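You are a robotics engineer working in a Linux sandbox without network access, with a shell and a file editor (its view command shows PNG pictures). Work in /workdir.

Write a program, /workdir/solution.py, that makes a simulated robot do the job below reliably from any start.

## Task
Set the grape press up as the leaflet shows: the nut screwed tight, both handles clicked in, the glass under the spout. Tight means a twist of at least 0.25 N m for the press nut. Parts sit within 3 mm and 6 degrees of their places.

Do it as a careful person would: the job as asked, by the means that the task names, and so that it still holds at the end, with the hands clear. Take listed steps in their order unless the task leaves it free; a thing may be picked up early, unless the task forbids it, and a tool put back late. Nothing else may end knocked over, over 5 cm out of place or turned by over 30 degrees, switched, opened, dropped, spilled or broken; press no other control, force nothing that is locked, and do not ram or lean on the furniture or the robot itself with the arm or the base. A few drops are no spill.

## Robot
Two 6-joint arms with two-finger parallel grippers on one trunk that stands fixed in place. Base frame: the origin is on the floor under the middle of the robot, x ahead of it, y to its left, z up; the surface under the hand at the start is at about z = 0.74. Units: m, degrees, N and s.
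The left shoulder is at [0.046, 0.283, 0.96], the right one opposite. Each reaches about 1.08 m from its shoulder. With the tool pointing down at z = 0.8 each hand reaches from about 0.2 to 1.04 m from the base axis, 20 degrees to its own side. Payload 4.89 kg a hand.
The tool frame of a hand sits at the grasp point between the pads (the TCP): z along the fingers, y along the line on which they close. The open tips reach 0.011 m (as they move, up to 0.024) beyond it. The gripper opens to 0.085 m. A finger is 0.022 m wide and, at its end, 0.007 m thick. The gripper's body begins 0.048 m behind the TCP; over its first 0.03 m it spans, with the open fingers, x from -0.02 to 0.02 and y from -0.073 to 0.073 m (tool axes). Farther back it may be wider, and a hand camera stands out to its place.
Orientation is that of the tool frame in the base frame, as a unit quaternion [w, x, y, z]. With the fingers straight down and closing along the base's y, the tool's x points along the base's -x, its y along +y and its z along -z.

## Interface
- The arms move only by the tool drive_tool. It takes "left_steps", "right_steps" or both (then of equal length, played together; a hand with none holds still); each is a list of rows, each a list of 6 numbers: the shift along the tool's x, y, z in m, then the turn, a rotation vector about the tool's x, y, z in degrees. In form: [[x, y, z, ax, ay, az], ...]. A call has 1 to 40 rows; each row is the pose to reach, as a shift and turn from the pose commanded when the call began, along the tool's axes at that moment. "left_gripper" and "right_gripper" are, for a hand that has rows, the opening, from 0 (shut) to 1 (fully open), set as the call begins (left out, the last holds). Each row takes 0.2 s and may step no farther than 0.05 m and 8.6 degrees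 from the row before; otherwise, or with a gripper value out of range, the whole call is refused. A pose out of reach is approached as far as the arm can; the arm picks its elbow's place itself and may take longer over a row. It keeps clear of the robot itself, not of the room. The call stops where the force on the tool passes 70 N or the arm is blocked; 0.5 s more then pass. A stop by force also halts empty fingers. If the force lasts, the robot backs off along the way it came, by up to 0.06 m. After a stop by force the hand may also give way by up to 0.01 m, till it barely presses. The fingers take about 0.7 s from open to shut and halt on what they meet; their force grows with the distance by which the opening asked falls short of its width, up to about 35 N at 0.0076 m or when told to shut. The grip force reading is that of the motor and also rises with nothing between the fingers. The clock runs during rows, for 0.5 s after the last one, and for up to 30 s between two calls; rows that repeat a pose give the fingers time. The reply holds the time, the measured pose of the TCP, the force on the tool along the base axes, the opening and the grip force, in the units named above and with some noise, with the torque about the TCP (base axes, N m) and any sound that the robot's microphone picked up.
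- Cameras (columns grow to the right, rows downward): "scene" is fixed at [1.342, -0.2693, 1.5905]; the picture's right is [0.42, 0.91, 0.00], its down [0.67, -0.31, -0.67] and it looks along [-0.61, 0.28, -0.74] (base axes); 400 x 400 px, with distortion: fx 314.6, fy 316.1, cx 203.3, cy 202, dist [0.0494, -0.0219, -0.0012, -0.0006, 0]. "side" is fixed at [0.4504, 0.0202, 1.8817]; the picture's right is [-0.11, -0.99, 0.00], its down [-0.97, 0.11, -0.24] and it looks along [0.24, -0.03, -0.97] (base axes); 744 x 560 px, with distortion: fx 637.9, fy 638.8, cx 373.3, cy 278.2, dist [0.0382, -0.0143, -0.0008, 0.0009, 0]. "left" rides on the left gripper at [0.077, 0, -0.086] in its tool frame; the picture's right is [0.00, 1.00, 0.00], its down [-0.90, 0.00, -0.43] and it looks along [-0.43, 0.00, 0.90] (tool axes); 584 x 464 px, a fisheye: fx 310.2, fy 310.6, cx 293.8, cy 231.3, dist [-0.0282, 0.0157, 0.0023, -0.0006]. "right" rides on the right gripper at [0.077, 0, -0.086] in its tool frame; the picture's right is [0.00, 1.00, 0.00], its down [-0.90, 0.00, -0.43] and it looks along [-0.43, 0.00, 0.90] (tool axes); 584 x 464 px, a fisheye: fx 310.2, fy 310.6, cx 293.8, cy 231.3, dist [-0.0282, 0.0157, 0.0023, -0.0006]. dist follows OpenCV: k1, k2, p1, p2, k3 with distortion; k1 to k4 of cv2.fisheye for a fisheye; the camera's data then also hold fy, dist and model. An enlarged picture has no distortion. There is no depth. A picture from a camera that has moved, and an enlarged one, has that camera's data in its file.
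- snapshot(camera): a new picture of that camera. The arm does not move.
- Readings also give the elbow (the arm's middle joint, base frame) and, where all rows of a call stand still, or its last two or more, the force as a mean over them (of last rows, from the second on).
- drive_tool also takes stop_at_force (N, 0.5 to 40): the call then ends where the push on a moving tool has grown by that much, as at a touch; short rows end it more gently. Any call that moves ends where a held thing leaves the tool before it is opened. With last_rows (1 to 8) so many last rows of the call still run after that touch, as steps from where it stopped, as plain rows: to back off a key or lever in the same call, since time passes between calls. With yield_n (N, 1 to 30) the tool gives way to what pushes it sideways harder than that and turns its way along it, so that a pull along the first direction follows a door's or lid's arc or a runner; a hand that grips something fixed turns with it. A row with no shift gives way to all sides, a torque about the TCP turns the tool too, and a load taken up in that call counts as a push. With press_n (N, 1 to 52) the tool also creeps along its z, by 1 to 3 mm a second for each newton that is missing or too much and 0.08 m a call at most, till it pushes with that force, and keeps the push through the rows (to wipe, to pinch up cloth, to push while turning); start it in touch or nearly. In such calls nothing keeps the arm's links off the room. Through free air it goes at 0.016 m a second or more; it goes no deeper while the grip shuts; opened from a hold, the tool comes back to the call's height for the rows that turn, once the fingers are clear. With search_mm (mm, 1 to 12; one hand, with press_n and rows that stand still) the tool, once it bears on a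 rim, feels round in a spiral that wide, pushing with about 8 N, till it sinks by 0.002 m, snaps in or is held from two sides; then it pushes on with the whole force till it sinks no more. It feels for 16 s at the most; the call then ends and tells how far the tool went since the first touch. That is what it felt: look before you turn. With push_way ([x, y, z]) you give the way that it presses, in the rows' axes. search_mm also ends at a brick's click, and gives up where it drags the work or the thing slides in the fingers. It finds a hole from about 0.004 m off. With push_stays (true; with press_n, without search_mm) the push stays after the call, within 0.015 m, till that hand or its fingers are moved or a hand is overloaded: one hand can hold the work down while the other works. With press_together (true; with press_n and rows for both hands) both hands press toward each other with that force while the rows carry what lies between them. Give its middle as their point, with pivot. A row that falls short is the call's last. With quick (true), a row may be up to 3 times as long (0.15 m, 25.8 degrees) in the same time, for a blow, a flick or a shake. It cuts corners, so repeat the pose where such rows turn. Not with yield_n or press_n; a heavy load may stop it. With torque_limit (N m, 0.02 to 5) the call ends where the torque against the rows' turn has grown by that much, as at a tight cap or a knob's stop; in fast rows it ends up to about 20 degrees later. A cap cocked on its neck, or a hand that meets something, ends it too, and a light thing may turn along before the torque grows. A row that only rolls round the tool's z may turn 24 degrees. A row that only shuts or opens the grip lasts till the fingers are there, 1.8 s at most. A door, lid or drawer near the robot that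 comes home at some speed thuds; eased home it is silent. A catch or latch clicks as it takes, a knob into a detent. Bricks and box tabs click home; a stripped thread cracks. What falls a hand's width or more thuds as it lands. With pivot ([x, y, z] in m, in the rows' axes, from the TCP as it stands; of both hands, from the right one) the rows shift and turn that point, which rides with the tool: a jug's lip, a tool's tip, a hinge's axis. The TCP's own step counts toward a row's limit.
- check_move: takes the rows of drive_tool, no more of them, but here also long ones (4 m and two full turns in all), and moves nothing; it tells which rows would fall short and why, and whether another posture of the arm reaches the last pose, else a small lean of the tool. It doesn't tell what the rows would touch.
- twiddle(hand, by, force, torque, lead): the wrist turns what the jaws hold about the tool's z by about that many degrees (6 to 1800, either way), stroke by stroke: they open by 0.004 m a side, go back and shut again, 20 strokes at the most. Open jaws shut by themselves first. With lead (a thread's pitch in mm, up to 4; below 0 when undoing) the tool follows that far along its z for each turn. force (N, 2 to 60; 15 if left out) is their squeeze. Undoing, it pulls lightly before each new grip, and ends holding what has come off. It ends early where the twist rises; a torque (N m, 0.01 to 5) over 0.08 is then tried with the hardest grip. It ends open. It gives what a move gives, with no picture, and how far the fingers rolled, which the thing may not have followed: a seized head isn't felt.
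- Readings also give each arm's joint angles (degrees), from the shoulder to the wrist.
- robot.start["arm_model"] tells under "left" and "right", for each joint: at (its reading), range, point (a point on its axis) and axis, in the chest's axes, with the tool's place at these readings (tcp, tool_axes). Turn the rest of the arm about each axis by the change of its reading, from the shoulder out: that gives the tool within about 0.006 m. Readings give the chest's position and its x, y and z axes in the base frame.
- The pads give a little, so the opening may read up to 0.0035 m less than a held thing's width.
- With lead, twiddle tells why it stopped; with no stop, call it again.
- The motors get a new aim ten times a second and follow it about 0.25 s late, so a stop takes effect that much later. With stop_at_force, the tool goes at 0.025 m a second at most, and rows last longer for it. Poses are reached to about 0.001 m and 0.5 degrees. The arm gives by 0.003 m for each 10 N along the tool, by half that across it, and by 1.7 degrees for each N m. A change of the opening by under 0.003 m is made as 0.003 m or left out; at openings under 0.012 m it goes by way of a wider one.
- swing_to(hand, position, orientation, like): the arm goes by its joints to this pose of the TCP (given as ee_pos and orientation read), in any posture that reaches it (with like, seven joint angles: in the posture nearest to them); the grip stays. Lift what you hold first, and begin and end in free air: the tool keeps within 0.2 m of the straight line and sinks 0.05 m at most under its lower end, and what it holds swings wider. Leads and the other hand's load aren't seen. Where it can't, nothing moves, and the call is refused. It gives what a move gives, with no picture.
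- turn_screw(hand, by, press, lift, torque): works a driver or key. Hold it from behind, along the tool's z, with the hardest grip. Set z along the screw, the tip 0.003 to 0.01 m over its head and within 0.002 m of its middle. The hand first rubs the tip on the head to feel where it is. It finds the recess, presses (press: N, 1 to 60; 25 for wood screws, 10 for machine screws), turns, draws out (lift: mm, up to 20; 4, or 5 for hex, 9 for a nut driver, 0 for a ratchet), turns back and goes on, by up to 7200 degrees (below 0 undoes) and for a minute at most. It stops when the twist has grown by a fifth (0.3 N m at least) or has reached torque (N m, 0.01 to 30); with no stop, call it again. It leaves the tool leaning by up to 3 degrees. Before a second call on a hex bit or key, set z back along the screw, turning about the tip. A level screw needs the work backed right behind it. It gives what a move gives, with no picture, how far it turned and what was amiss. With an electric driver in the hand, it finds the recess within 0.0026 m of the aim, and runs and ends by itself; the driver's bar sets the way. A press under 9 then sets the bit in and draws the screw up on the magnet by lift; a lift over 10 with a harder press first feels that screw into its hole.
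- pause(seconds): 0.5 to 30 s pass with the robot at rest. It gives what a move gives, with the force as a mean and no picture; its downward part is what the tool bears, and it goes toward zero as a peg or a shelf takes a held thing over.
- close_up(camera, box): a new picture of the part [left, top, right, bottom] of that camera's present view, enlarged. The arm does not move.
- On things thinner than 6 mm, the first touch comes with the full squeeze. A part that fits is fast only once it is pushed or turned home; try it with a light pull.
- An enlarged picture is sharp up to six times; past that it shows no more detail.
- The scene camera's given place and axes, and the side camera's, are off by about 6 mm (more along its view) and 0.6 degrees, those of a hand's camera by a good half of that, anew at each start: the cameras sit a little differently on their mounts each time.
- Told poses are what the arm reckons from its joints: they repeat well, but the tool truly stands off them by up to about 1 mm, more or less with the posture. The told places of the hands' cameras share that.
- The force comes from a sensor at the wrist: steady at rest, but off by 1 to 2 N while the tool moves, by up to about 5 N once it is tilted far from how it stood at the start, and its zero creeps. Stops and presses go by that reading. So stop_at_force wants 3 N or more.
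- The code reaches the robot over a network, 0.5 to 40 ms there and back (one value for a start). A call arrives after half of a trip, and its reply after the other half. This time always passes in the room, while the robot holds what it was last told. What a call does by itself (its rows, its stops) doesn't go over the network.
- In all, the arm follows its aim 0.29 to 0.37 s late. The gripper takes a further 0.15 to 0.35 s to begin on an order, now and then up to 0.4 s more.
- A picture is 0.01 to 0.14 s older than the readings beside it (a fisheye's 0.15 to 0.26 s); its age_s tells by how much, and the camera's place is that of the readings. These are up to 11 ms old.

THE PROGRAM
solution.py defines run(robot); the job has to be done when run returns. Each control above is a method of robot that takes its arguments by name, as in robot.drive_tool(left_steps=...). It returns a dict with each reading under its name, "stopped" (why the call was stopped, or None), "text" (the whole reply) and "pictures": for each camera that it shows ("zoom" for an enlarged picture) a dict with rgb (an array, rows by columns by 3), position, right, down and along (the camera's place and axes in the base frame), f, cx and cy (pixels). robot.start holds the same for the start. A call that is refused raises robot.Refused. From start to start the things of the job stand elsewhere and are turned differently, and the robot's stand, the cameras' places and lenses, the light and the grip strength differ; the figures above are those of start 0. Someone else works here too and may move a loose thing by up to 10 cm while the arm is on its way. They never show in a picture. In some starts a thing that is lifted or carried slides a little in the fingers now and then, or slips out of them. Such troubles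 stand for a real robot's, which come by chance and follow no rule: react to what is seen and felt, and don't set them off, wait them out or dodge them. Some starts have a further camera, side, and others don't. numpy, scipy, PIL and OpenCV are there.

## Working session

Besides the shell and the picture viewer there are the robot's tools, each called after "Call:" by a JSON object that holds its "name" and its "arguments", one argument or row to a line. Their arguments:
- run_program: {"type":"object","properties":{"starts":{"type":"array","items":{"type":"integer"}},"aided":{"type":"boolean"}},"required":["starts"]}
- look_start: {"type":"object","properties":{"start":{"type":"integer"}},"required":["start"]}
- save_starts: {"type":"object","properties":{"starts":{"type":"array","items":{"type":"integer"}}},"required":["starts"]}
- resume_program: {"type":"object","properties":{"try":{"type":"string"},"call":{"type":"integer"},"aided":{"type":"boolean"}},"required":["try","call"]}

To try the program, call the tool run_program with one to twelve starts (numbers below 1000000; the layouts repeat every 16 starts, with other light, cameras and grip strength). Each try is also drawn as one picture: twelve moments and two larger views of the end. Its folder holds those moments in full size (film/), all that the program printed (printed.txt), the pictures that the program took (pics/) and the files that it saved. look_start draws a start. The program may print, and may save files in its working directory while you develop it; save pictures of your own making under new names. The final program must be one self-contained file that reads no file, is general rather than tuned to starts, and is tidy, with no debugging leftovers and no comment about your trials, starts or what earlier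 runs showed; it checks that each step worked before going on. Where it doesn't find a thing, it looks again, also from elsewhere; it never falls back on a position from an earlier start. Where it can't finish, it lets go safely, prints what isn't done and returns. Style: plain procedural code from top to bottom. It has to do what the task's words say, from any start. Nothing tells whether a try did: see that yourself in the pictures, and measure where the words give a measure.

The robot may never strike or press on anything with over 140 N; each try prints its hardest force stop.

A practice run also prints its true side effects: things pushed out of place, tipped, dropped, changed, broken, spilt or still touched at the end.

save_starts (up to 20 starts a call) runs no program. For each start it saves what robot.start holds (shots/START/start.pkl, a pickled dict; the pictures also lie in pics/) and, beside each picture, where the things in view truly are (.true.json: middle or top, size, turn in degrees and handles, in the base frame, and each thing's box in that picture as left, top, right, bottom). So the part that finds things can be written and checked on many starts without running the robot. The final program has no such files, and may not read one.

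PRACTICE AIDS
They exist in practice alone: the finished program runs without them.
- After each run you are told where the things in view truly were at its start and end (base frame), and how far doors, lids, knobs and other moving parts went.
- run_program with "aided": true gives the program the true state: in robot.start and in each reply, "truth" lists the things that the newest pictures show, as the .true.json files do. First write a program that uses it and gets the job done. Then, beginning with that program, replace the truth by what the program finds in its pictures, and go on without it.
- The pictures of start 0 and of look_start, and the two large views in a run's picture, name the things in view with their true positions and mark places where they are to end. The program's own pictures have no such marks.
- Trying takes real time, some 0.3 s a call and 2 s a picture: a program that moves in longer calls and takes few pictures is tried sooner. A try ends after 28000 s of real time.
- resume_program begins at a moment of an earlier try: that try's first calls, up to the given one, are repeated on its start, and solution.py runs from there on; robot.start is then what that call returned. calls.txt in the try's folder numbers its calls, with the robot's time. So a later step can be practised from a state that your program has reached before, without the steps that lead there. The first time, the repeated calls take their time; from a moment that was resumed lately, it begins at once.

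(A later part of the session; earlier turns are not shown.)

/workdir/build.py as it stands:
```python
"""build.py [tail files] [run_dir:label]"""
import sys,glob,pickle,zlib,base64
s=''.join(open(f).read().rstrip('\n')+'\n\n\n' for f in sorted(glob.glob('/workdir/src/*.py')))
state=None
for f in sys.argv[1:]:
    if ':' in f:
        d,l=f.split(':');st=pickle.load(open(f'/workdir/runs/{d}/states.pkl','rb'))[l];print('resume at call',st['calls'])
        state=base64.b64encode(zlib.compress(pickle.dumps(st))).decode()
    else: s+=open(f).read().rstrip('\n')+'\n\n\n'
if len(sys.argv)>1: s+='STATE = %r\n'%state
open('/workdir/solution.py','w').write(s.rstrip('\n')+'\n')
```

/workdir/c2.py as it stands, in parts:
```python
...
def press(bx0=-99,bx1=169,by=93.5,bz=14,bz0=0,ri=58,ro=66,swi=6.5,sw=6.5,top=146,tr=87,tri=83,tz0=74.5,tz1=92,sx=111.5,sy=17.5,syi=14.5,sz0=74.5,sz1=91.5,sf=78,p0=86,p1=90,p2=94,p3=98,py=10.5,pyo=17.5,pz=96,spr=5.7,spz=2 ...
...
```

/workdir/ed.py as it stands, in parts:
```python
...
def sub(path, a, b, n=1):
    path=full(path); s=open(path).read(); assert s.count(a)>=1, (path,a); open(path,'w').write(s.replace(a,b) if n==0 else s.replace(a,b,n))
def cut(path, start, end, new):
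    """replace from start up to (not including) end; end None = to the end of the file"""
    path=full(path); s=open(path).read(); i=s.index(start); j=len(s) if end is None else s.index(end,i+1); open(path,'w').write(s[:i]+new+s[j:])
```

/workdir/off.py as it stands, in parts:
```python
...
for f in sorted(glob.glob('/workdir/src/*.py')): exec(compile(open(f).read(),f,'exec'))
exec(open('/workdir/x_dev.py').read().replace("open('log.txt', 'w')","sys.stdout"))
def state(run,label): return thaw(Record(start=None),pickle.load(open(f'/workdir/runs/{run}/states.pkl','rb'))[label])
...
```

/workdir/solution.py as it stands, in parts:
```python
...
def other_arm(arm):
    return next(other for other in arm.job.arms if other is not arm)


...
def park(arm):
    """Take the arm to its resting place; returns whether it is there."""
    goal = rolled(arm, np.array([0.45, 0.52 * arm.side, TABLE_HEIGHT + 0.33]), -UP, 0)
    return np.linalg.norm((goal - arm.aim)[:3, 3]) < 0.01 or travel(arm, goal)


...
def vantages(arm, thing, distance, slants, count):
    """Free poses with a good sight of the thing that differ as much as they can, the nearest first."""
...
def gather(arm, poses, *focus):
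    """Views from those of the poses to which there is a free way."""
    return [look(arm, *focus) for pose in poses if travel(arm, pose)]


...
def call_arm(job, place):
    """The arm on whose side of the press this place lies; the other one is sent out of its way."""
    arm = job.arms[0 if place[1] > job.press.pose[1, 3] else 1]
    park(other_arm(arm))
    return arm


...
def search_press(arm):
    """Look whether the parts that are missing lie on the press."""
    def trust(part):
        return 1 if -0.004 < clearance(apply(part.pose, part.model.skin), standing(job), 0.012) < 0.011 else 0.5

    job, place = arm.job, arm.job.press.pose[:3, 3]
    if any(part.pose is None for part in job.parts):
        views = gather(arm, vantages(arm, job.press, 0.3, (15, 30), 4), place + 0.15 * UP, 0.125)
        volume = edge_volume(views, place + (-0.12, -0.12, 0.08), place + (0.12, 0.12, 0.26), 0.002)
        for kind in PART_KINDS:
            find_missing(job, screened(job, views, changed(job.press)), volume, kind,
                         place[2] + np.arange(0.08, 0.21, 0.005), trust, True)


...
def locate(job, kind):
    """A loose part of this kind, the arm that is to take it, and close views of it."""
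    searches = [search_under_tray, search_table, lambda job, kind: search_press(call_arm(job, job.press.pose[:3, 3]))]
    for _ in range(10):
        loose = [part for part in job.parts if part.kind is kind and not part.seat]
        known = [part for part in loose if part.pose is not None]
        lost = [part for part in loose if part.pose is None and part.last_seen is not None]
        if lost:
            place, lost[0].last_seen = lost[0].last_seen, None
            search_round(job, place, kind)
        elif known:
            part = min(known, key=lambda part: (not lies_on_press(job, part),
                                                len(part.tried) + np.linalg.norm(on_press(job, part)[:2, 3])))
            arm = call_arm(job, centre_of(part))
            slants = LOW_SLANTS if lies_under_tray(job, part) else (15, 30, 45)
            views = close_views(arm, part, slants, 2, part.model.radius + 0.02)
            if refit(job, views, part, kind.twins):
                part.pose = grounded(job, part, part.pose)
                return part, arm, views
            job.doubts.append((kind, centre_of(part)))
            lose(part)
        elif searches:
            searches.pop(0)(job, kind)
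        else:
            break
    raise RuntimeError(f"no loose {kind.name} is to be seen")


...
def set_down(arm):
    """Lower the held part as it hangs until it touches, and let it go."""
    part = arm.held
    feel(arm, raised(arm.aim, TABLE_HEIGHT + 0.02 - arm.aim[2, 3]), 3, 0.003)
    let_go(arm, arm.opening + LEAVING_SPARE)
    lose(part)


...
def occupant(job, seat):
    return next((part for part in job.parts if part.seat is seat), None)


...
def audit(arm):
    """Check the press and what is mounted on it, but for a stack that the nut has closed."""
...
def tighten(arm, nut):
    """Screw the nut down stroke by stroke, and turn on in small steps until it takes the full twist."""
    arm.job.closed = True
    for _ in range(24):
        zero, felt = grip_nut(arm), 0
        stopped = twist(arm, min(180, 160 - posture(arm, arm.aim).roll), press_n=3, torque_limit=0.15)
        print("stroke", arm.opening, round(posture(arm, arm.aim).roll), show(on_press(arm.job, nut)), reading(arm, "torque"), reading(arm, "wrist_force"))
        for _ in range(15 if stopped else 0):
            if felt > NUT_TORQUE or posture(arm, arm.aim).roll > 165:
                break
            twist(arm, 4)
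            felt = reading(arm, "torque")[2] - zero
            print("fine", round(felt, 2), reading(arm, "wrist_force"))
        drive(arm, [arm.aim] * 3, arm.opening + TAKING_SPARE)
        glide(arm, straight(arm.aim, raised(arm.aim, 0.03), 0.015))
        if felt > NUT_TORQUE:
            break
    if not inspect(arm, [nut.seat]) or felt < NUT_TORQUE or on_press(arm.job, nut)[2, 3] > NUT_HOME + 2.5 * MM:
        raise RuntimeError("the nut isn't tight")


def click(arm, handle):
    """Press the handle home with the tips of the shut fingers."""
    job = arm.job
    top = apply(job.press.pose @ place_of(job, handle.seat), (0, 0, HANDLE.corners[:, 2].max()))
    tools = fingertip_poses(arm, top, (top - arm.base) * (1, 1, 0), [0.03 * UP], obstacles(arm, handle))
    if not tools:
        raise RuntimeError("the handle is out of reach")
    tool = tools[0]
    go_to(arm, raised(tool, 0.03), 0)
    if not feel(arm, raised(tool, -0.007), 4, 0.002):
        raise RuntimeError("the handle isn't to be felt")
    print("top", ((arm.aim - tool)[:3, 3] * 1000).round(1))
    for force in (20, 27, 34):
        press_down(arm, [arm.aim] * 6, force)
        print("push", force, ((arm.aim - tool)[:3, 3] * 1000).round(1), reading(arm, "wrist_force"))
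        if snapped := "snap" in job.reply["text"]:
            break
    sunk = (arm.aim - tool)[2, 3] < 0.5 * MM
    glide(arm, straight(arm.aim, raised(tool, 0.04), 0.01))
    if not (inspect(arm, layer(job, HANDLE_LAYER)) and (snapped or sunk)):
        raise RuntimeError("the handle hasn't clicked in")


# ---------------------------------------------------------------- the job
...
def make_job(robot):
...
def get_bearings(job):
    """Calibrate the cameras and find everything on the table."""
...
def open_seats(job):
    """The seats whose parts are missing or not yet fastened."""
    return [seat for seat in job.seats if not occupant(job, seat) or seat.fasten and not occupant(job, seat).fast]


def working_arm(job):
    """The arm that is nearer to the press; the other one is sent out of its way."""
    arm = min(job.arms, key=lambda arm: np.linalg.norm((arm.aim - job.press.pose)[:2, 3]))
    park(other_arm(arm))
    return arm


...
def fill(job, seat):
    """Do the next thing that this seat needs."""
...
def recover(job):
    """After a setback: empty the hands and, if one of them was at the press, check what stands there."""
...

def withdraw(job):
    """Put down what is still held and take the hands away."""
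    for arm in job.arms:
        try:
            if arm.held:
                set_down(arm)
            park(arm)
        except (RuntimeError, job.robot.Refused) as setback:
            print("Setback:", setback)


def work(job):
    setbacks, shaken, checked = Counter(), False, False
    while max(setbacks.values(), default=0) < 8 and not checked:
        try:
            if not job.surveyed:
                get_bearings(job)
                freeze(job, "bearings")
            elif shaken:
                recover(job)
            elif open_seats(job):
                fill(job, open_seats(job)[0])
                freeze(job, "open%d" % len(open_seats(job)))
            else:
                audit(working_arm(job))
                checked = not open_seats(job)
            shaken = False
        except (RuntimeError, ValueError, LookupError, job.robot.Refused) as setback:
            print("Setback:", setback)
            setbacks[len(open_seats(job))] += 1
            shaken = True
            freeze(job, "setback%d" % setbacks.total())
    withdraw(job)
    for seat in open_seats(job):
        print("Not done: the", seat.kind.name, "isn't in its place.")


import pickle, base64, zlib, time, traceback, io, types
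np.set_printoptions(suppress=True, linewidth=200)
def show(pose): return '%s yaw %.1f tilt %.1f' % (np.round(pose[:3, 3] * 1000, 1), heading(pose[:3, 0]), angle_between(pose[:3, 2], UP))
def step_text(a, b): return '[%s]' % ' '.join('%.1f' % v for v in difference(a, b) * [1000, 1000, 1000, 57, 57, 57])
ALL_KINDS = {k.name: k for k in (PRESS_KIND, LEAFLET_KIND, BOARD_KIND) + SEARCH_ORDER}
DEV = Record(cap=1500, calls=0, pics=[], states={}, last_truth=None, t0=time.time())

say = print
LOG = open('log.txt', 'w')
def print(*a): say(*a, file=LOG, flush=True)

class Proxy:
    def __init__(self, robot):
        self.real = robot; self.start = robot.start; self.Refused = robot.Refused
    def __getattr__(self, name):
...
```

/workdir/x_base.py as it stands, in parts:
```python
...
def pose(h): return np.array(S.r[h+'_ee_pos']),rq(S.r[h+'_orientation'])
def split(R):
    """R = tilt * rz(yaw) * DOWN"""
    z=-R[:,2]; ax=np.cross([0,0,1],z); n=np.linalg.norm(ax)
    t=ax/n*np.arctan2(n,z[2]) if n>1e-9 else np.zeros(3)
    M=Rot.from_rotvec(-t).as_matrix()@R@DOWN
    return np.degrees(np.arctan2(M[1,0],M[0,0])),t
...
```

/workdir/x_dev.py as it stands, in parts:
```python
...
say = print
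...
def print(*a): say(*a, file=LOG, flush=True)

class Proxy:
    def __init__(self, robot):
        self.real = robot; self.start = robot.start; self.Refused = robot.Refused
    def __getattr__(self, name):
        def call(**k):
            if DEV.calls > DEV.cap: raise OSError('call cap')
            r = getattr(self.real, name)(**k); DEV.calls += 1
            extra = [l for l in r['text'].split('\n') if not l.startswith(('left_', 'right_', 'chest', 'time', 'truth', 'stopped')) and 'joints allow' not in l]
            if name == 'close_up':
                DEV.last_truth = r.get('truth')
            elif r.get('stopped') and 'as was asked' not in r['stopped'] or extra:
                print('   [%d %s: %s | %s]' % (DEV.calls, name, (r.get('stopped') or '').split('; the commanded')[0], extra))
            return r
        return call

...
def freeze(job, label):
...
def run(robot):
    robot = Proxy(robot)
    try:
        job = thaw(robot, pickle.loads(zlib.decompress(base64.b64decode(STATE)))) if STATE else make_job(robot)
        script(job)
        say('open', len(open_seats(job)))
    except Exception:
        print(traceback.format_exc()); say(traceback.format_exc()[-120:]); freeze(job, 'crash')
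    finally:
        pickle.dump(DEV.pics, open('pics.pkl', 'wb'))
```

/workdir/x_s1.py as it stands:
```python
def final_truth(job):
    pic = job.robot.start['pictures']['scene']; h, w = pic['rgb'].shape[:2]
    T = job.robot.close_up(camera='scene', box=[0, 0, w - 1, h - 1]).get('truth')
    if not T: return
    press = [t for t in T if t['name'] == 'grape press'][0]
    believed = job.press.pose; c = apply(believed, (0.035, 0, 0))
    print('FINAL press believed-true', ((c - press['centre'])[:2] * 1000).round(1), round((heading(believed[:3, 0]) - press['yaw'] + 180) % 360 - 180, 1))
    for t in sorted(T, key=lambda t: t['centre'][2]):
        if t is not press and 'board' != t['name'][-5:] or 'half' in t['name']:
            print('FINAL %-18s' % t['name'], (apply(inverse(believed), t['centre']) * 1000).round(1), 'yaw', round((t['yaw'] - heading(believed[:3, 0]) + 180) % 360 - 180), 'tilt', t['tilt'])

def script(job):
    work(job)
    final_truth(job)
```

```bash
cd /workdir && cat lg.py && python lg.py $(ls runs | grep ^030) 2>&1 | cut -c1-220 | head -120; cat chk.py
```

```text
import sys,re
for r in sys.argv[1:]:
    L=open(f'runs/{r}/log.txt').read().split('\n');print('=====',r)
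    pic=''
    for l in L:
        m=re.match(r'   \(pic (\d+)',l)
        if m: pic=m.group(1)
        if l.startswith(('Setback','The ','Not done','Traceback','put down','search','HARNESS','found on')) or 'SLID' in l or 'Error' in l or 'heard' in l and 'snap' not in l: print(pic,l[:170])
    print(([l for l in L if l.startswith('== STATE')] or ['no state'])[-1])
===== 030_start141
67 in hand [0.3 0.1 0.1 -0.0 0.2 -0.4] 0.68  [-0.8 -0.2 3.7 -0.0 2.1 0.2] 0.91 SLID
85 Setback: the notched block has moved
116 in hand [0.1 0.1 0.0 -0.0 -0.1 0.1] 0.18 [0.6 0.0 6.0 -0.0 1.0 0.1] 0.62 SLID
125    [322 drive_tool: stopped in row 13 (right hand): the held thing left the tool | ['heard: thud']]
125 Setback: the nut has slipped out of the fingers
157 in hand [0.2 -0.1 0.4 0.0 -0.1 -0.1] 0.64  [-0.1 -0.2 1.6 -0.0 -2.6 0.2] 0.8 SLID
169 put down handle [530.3 356.1 761.5] yaw 53.4 tilt 90.1
== STATE open0 call 619 t 1460.7 real 1640 cpu 295
===== 030_start142
76 Setback: the notched block has slipped out of the fingers
94    [232 drive_tool: stopped in row 16 (right hand): the held thing left the tool | ['heard: thud']]
94 Setback: the notched block has slipped out of the fingers
112 Setback: the notched block has slipped out of the fingers
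141 in hand [0.2 -0.1 0.2 -0.0 0.3 0.1] 0.55  [-0.1 0.4 5.0 0.0 -9.5 0.7] 0.66 SLID
142 in hand [-0.2 0.3 -0.1 0.1 -0.1 0.2] 0.48  [-6.2 -0.3 6.3 -0.0 -3.2 -0.9] 0.72 SLID
160 Setback: the nut has slipped out of the fingers
== STATE open0 call 640 t 1551.0 real 1838 cpu 384
===== 030_start143
36 in hand [0.1 -0.0 0.2 0.1 -1.0 1.7] 0.58  [-0.9 0.0 1.2 0.1 -1.9 -0.6] 0.75 SLID
75 Setback: the fingers didn't get round the notched block
89 in hand [0.0 0.1 -0.0 -0.1 -0.5 -0.2] 0.73  [-1.0 0.0 0.5 -0.1 -1.7 -0.2] 0.87 SLID
166 in hand [0.1 -0.0 0.2 0.1 0.2 -0.3] 0.52  [-3.0 0.1 2.4 -0.1 -1.6 0.0] 0.63 SLID
175 The glass isn't in its place.
175 Setback: a part has to be set again
== STATE open0 call 613 t 1389.0 real 1536 cpu 209
===== 030_start144
66 in hand [-0.1 -0.1 -0.1 0.0 -0.0 0.5] 0.58  [-0.9 -0.1 -0.2 0.1 -0.1 0.4] 0.85 SLID
== STATE open0 call 524 t 1208.1 real 1286 cpu 147
===== 030_start145
141 put down handle [645.7 198.5 761.4] yaw -34.4 tilt 90.2
== STATE open0 call 541 t 1248.0 real 1343 cpu 160
===== 030_start146
65 Setback: the fingers didn't get round the notched block
== STATE open0 call 533 t 1277.5 real 1432 cpu 182
===== 030_start147
55 Setback: the half round board has moved
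148 put down handle [545.8 382.7 761.5] yaw -131.1 tilt 89.9
== STATE open0 call 562 t 1316.0 real 1484 cpu 214
===== 030_start148
45 Setback: the fingers didn't get round the half round board
== STATE open0 call 543 t 1265.4 real 1468 cpu 202
===== 030_start149
36 in hand [-0.1 0.2 0.2 -0.1 -0.6 0.0] 0.58  [-0.7 0.1 1.1 -0.1 -1.1 0.2] 0.69 SLID
129 put down handle [778.9 167.2 761.9] yaw -154.3 tilt 89.9
== STATE open0 call 541 t 1265.3 real 1389 cpu 173
===== 030_start150
36 in hand [-0.0 -0.1 0.0 0.3 -0.1 -0.2] 0.64  [-1.7 0.1 0.9 0.1 -3.1 -0.4] 0.81 SLID
71 in hand [0.2 -0.1 0.0 0.0 -0.6 0.0] 0.55  [-0.6 -0.1 7.1 0.0 4.4 0.3] 0.89 SLID
118 in hand [0.1 0.2 0.1 0.2 -0.6 1.2] 0.43  [0.7 0.1 3.0 0.2 1.5 1.4] 0.73 SLID
== STATE open0 call 555 t 1273.9 real 1341 cpu 153
===== 030_start151
129 put down handle [698.2 195.4 762.2] yaw -157.7 tilt 89.7
144 Setback: the handle has moved
== STATE open0 call 547 t 1252.4 real 1401 cpu 181
===== 030_start152
55 put down half round board [665.6 274.2 751.6] yaw 45.0 tilt 0.0
89    [226 drive_tool: stopped in row 7 (left hand): the held thing left the tool | ['heard: thud']]
89 Setback: the notched block has slipped out of the fingers
== STATE open0 call 601 t 1429.8 real 1578 cpu 201
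"""names used but never defined"""
import ast,builtins,sys,symtable
src=open(sys.argv[1] if len(sys.argv)>1 else 'solution.py').read()
top=symtable.symtable(src,'s','exec');defined={s.get_name() for s in top.get_symbols() if s.is_assigned() or s.is_imported()}|set(dir(builtins))
used=set()
def walk(t):
    for s in t.get_symbols():
        if s.is_referenced() and (s.is_global() or t is top):
            used.add(s.get_name())
            if s.get_name() not in defined: print('undefined',s.get_name(),'in',t.get_name())
        if t is not top and s.is_local() and s.get_name() in defined-set(dir(builtins)) and '-v' in sys.argv: print('shadow',s.get_name(),'in',t.get_name())
        if t is not top and s.is_local() and not s.is_referenced() and s.get_name()!='_' and not t.get_children() and '-v' in sys.argv: print('unused local',s.get_name(),'in',t.get_name())
    for c in t.get_children(): walk(c)
walk(top)
print('unused:',sorted(defined-set(dir(builtins))-used))
```

```bash
cd /workdir && grep -n "print(\|freeze(\|text" src/*.py | cut -c1-170
```

```text
src/45_search.py:93:def footprint(volume, model, pose, scale):
src/45_search.py:139:        cv2.fillConvexPoly(best, footprint(volume, kind.model, matches[-1], 0.6 if kind.model.radius < 0.1 else 0.1), 0)
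src/45_search.py:164:    volume.marks *= cv2.fillConvexPoly(np.ones(volume.marks.shape[2:], np.uint8), footprint(volume, thing.model, thing.pose, 1), 0)
src/60_find.py:64:    print("refit", thing.kind.name, show(found.pose), round(found.support, 2), np.round(borne, 2))
src/60_find.py:105:    print("press", step_text(pose, job.press.pose), np.round(borne, 2))
src/60_find.py:119:            print("found press", show(found[0].pose), round(found[0].support, 2))
src/60_find.py:147:        print("calibration", arm.name, np.round(borne, 2))
src/60_find.py:192:            print("found leaflet", show(found.pose), round(found.support, 2))
src/60_find.py:206:        print("found board", show(board.pose), round(found.support, 2))
src/60_find.py:220:            print("found" + " on the press" * (len(floors) > 2), kind.name, show(thing.pose), round(found.support, 2))
src/60_find.py:292:                print("found under the tray", kind.name, show(part.pose), round(found.support, 2))
src/70_hold.py:198:    print("hold", round(hold.merit, 2), round(grip.cost, 2), round(hold.opening - grip.width, 3), turn_vector(hold.skew[:3, :3]).round()[0], grip.pose[
src/70_hold.py:205:    print("before taking", step_text(pose, part.pose), round(borne, 2))
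src/70_hold.py:217:    print("grip", arm.opening, round(short * 1000, 1), reading(arm, "gripper_force"), reading(arm, "wrist_force"))
src/70_hold.py:252:    text = []
src/70_hold.py:256:        text += [step_text(grasp, start), round(better, 2)] if span < 1 or better > 1.1 * borne else []
src/70_hold.py:259:            text.append("SLID" * (span > 1))
src/70_hold.py:260:    print("in hand", *text)
src/70_hold.py:274:    print("put down", part.kind.name, show(part.pose))
src/70_hold.py:362:    print("drag", part.kind.name, np.round(offsets, 3).tolist(), show(hold.tool), round(hold.opening, 3), round(hold.merit, 1))
src/70_hold.py:367:        print("pinched", arm.opening)
src/70_hold.py:390:            print("holds", arm.name, len(starts[arm]), len(ends[arm]))
src/70_hold.py:456:        print("touch", round(height_over(arm, goal) * 1000, 1), reading(arm, "wrist_force"))
src/70_hold.py:469:        print("slid", show(on_press(arm.job, arm.held)), round(level * 1000, 1), reading(arm, "wrist_force"))
src/80_steps.py:57:    print("SITS", part.kind.name, (gap * 1000).round(1), round(angle, 1))
src/80_steps.py:92:            print("The", part.kind.name, "isn't in its place.")
src/80_steps.py:149:        print("stroke", arm.opening, round(posture(arm, arm.aim).roll), show(on_press(arm.job, nut)), reading(arm, "torque"), reading(arm, "wrist_forc
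src/80_steps.py:155:            print("fine", round(felt, 2), reading(arm, "wrist_force"))
src/80_steps.py:175:    print("top", ((arm.aim - tool)[:3, 3] * 1000).round(1))
src/80_steps.py:178:        print("push", force, ((arm.aim - tool)[:3, 3] * 1000).round(1), reading(arm, "wrist_force"))
src/80_steps.py:179:        if snapped := "snap" in job.reply["text"]:
src/80_steps.py:250:        print("refound leaflet", show(job.leaflet.pose))
src/80_steps.py:322:            print("Setback:", setback)
src/80_steps.py:331:                freeze(job, "bearings")
src/80_steps.py:336:                freeze(job, "open%d" % len(open_seats(job)))
src/80_steps.py:342:            print("Setback:", setback)
src/80_steps.py:345:            freeze(job, "setback%d" % setbacks.total())
src/80_steps.py:348:        print("Not done: the", seat.kind.name, "isn't in its place.")
```

```bash
cd /workdir && cp -r src src_ctx11 && cat ed.py && ls runs/030_start141 && cat runs/030_start141/printed.txt | tail -5 && head -c 600 runs/030_start141/calls.txt; du -sh runs; df -h /workdir | tail -1
```

```text
def full(p): return p if '/' in p or '.' in p else f'/workdir/src/{p}.py'
def sub(path, a, b, n=1):
    path=full(path); s=open(path).read(); assert s.count(a)>=1, (path,a); open(path,'w').write(s.replace(a,b) if n==0 else s.replace(a,b,n))
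def cut(path, start, end, new):
    """replace from start up to (not including) end; end None = to the end of the file"""
    path=full(path); s=open(path).read(); i=s.index(start); j=len(s) if end is None else s.index(end,i+1); open(path,'w').write(s[:i]+new+s[j:])
calls.txt
film
film.png
log.txt
pics
pics.pkl
printed.txt
solution.py
states.pkl
open 0
1 2.3 s drive_tool
2 5.6 s drive_tool
3 9.6 s drive_tool
4 9.6 s close_up
5 12.8 s drive_tool
6 12.8 s close_up
7 15.3 s drive_tool
8 15.3 s close_up
9 18.2 s drive_tool
10 22.6 s drive_tool
11 22.6 s close_up
12 25.1 s drive_tool
13 25.1 s close_up
14 28.8 s drive_tool
15 35.0 s drive_tool
16 35.0 s close_up
17 37.0 s drive_tool
18 37.0 s close_up
19 39.1 s drive_tool
20 39.1 s close_up
21 41.2 s drive_tool
22 41.2 s close_up
23 43.2 s drive_tool
24 43.2 s close_up
25 45.3 s drive_tool
26 45.3 s close_up
27 47.5 s drive_tool
28 51.2 s drive_tool
29 51.2 s close_up
30 53.3 s drive_tool
31 53.314G	runs
/dev/vda        252G   16G   66G  19% /
```

```bash
cd /workdir && cat > /tmp/e1.py <<'EOF'
import sys,re,glob
sys.path.insert(0,'/workdir')
from ed import *
# tidy searches
sub('60_find','''    searches = [search_under_tray, search_table, lambda job, kind: search_press(call_arm(job, job.press.pose[:3, 3]))]
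''','''    searches = [partial(search_under_tray, job, kind), partial(search_table, job, kind), partial(search_press, job.arms[1])]
''')
sub('60_find','searches.pop(0)(job, kind)','searches.pop(0)()')
sub('60_find','''    if any(part.pose is None for part in job.parts):
        views = gather(arm, vantages(arm, job.press, 0.3, (15, 30), 4)''','''    if any(part.pose is None for part in job.parts):
        park(other_arm(arm))
        views = gather(arm, vantages(arm, job.press, 0.3, (15, 30), 4)''')
keep=('''print("The", part''','print("Setback','print("Not done')
for f in sorted(glob.glob('/workdir/src/*.py')):
    L=open(f).read().split('\n')
    for i,l in enumerate(L):
        s=l.strip()
        if (s.startswith(('print(','freeze(','text = []','text +=','text.append')) and not s.startswith(keep)): L[i]=l+'  #dev'
    open(f,'w').write('\n'.join(L))
cut('80_steps','def withdraw(job):',None,'''def work(job):
    """Take the steps in their order and check the whole at the end; returns whether that check was passed.
    A step is given up after eight setbacks."""
    setbacks, shaken, checked = Counter(), False, False
    while max(setbacks.values(), default=0) < 8 and not checked:
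        try:
            if not job.surveyed:
                get_bearings(job)
                freeze(job, "bearings")  #dev
            elif shaken:
                recover(job)
            elif open_seats(job):
                fill(job, open_seats(job)[0])
                freeze(job, "open%d" % len(open_seats(job)))  #dev
            else:
                audit(working_arm(job))
                checked = not open_seats(job)
            shaken = False
        except Exception as setback:
            print("Setback:", setback)
            setbacks[len(open_seats(job))] += 1
            shaken = True
            freeze(job, "setback%d" % setbacks.total())  #dev
    return checked


def withdraw(job):
    """Put down what is still held and take the hands away."""
    for arm in job.arms:
        try:
            if arm.held:
                set_down(arm)
            park(arm)
        except Exception as setback:
            print("Setback:", setback)


def run(robot):
    job = make_job(robot)
    checked = work(job)
    withdraw(job)
    for seat in open_seats(job):
        print("Not done: the", seat.kind.name, "isn't", "fastened." if occupant(job, seat) else "in its place.")
    print("The press is set up." if checked else "Not done: the last check of the whole.")
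''')
sub('80_steps','''        raise RuntimeError("the nut isn't tight")
''','''        raise RuntimeError("the nut isn't tight")
    print(f"The nut is tight at {felt:.2f} N m.")
''')
sub('80_steps','''        raise RuntimeError("the handle hasn't clicked in")
''','''        raise RuntimeError("the handle hasn't clicked in")
    print("A handle has clicked in." if snapped else "A handle is pressed home.")
''')
sub('/workdir/x_s1.py','''    work(job)
''','''    say('checked', work(job))
    withdraw(job)
''')
sub('/workdir/x_dev.py',"raise OSError('call cap')","raise Cap('call cap')")
sub('/workdir/x_dev.py',"class Proxy:","class Cap(BaseException): pass\nclass Proxy:")
sub('/workdir/x_dev.py',"    except Exception:\n","    except (Exception, Cap):\n")
sub('/workdir/build.py',"state=None\n","state=None\nif len(sys.argv)==1: s=''.join(l for l in s.splitlines(True) if not l.rstrip().endswith('#dev'))\n")
EOF
python /tmp/e1.py && grep -n "work(job)" x_s*.py; python build.py && python chk.py solution.py -v && grep -n "print(\|#" solution.py | cut -c1-150 && wc solution.py && awk 'length>124' solution.py | wc -l; python -m pyflakes solution.py 2>&1 | head
```

```text
x_s1.py:13:    say('checked', work(job))
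shadow x in shift
shadow z in shift
shadow x in spin
shadow z in spin
shadow a in angle_between
shadow a in swing
shadow low in make_bulk
shadow low in prism
shadow z in prism
shadow x in prism
shadow x in lathe
shadow z in lathe
shadow a in lathe
shadow k in lathe
unused local .0 in genexpr
shadow low in tube
shadow x in tube
shadow a in skin_points
shadow a in mesh
shadow low in clearance
shadow side in gripper
shadow side in make_grips
shadow x in rolled_over
shadow k in make_kind
shadow a in hidden
unused local .0 in genexpr
shadow before in edge_search
unused local .0 in genexpr
shadow calibrate in fit_pose
shadow side in fit_pose
unused local .0 in genexpr
shadow a in genexpr
unused local .0 in genexpr
shadow side in genexpr
shadow low in edge_volume
unused local covers in edge_volume
unused local longest in edge_volume
unused local count in top_outline
shadow k in best_matches
shadow column in best_matches
unused local model in views_of
unused local pose in views_of
unused local .0 in genexpr
unused local .0 in genexpr
unused local .0 in genexpr
unused local thing in lambda
unused local floors in pick_out
unused local local in overlap
shadow x in tool_pose
shadow z in tool_pose
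unused local .0 in genexpr
unused local ahead in posture
unused local ignored in obstacles
shadow k in straight
unused local first in sweep
unused local last in sweep
unused local lean in sweep
shadow a in sweep
shadow a in route
unused local .0 in genexpr
unused local .0 in genexpr
unused local .0 in genexpr
unused local thing in covers_of
unused local covers in screened
shadow a in vantages
shadow k in vantages
shadow k in lambda
unused local arm in gather
unused local focus in gather
unused local distance in overview
unused local target in overview
unused local .0 in genexpr
shadow x in find_press
unused local middle in survey
shadow x in survey
shadow low in find_leaflet
shadow x in find_leaflet
unused local x in find_leaflet
unused local .0 in genexpr
unused local .0 in genexpr
shadow x in search_round
unused local .0 in genexpr
unused local spots in search_under_tray
unused local covers in search_under_tray
unused local .0 in genexpr
shadow side in genexpr
unused local .0 in genexpr
shadow grip in holds
shadow low in way_out
unused local .0 in genexpr
unused local .0 in genexpr
shadow x in free_spots
unused local .0 in genexpr
unused local .0 in genexpr
shadow x in meetings
shadow z in meetings
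unused local .0 in genexpr
unused local .0 in genexpr
unused local .0 in genexpr
unused local .0 in genexpr
shadow grip in seize
unused local .0 in genexpr
unused local .0 in genexpr
unused local part in put_down
shadow standing in plan_drag
unused local .0 in genexpr
unused local .0 in genexpr
unused local .0 in genexpr
unused local number in layer
unused local number in column
unused local .0 in genexpr
unused local .0 in genexpr
shadow x in judge
unused local .0 in genexpr
unused local .0 in genexpr
shadow k in twist
shadow grip in grip_nut
unused local .0 in genexpr
shadow travel in make_seat
shadow side in leaflet_steps
unused local .0 in genexpr
unused local .0 in genexpr
unused local .0 in genexpr
unused: ['run']
30:# ---------------------------------------------------------------- poses
96:# ---------------------------------------------------------------- meshes
220:# ---------------------------------------------------------------- drawings
291:# ---------------------------------------------------------------- kinds of things
381:# ---------------------------------------------------------------- matching meshes with pictures
557:# ---------------------------------------------------------------- searching pictures for things
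649:def footprint(volume, model, pose, scale):
695:        cv2.fillConvexPoly(best, footprint(volume, kind.model, matches[-1], 0.6 if kind.model.radius < 0.1 else 0.1), 0)
720:    volume.marks *= cv2.fillConvexPoly(np.ones(volume.marks.shape[2:], np.uint8), footprint(volume, thing.model, thing.pose, 1), 0)
771:# ---------------------------------------------------------------- the arms
1008:# ---------------------------------------------------------------- the hand cameras
1034:# ---------------------------------------------------------------- looking at things
1110:# ---------------------------------------------------------------- the press
1183:# ---------------------------------------------------------------- the things on the table
1364:# ---------------------------------------------------------------- planning grips
1548:# ---------------------------------------------------------------- taking and putting down
1764:# ---------------------------------------------------------------- mounting
1841:# ---------------------------------------------------------------- checking the work
1931:            print("The", part.kind.name, "isn't in its place.")
1949:# ---------------------------------------------------------------- the nut and the handles
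1999:    print(f"The nut is tight at {felt:.2f} N m.")
2021:    print("A handle has clicked in." if snapped else "A handle is pressed home.")
2024:# ---------------------------------------------------------------- the job
2167:            print("Setback:", setback)
2181:            print("Setback:", setback)
2189:        print("Not done: the", seat.kind.name, "isn't", "fastened." if occupant(job, seat) else "in its place.")
2190:    print("The press is set up." if checked else "Not done: the last check of the whole.")
  2190  13808 107587 solution.py
8
python3.13: No module named pyflakes
```

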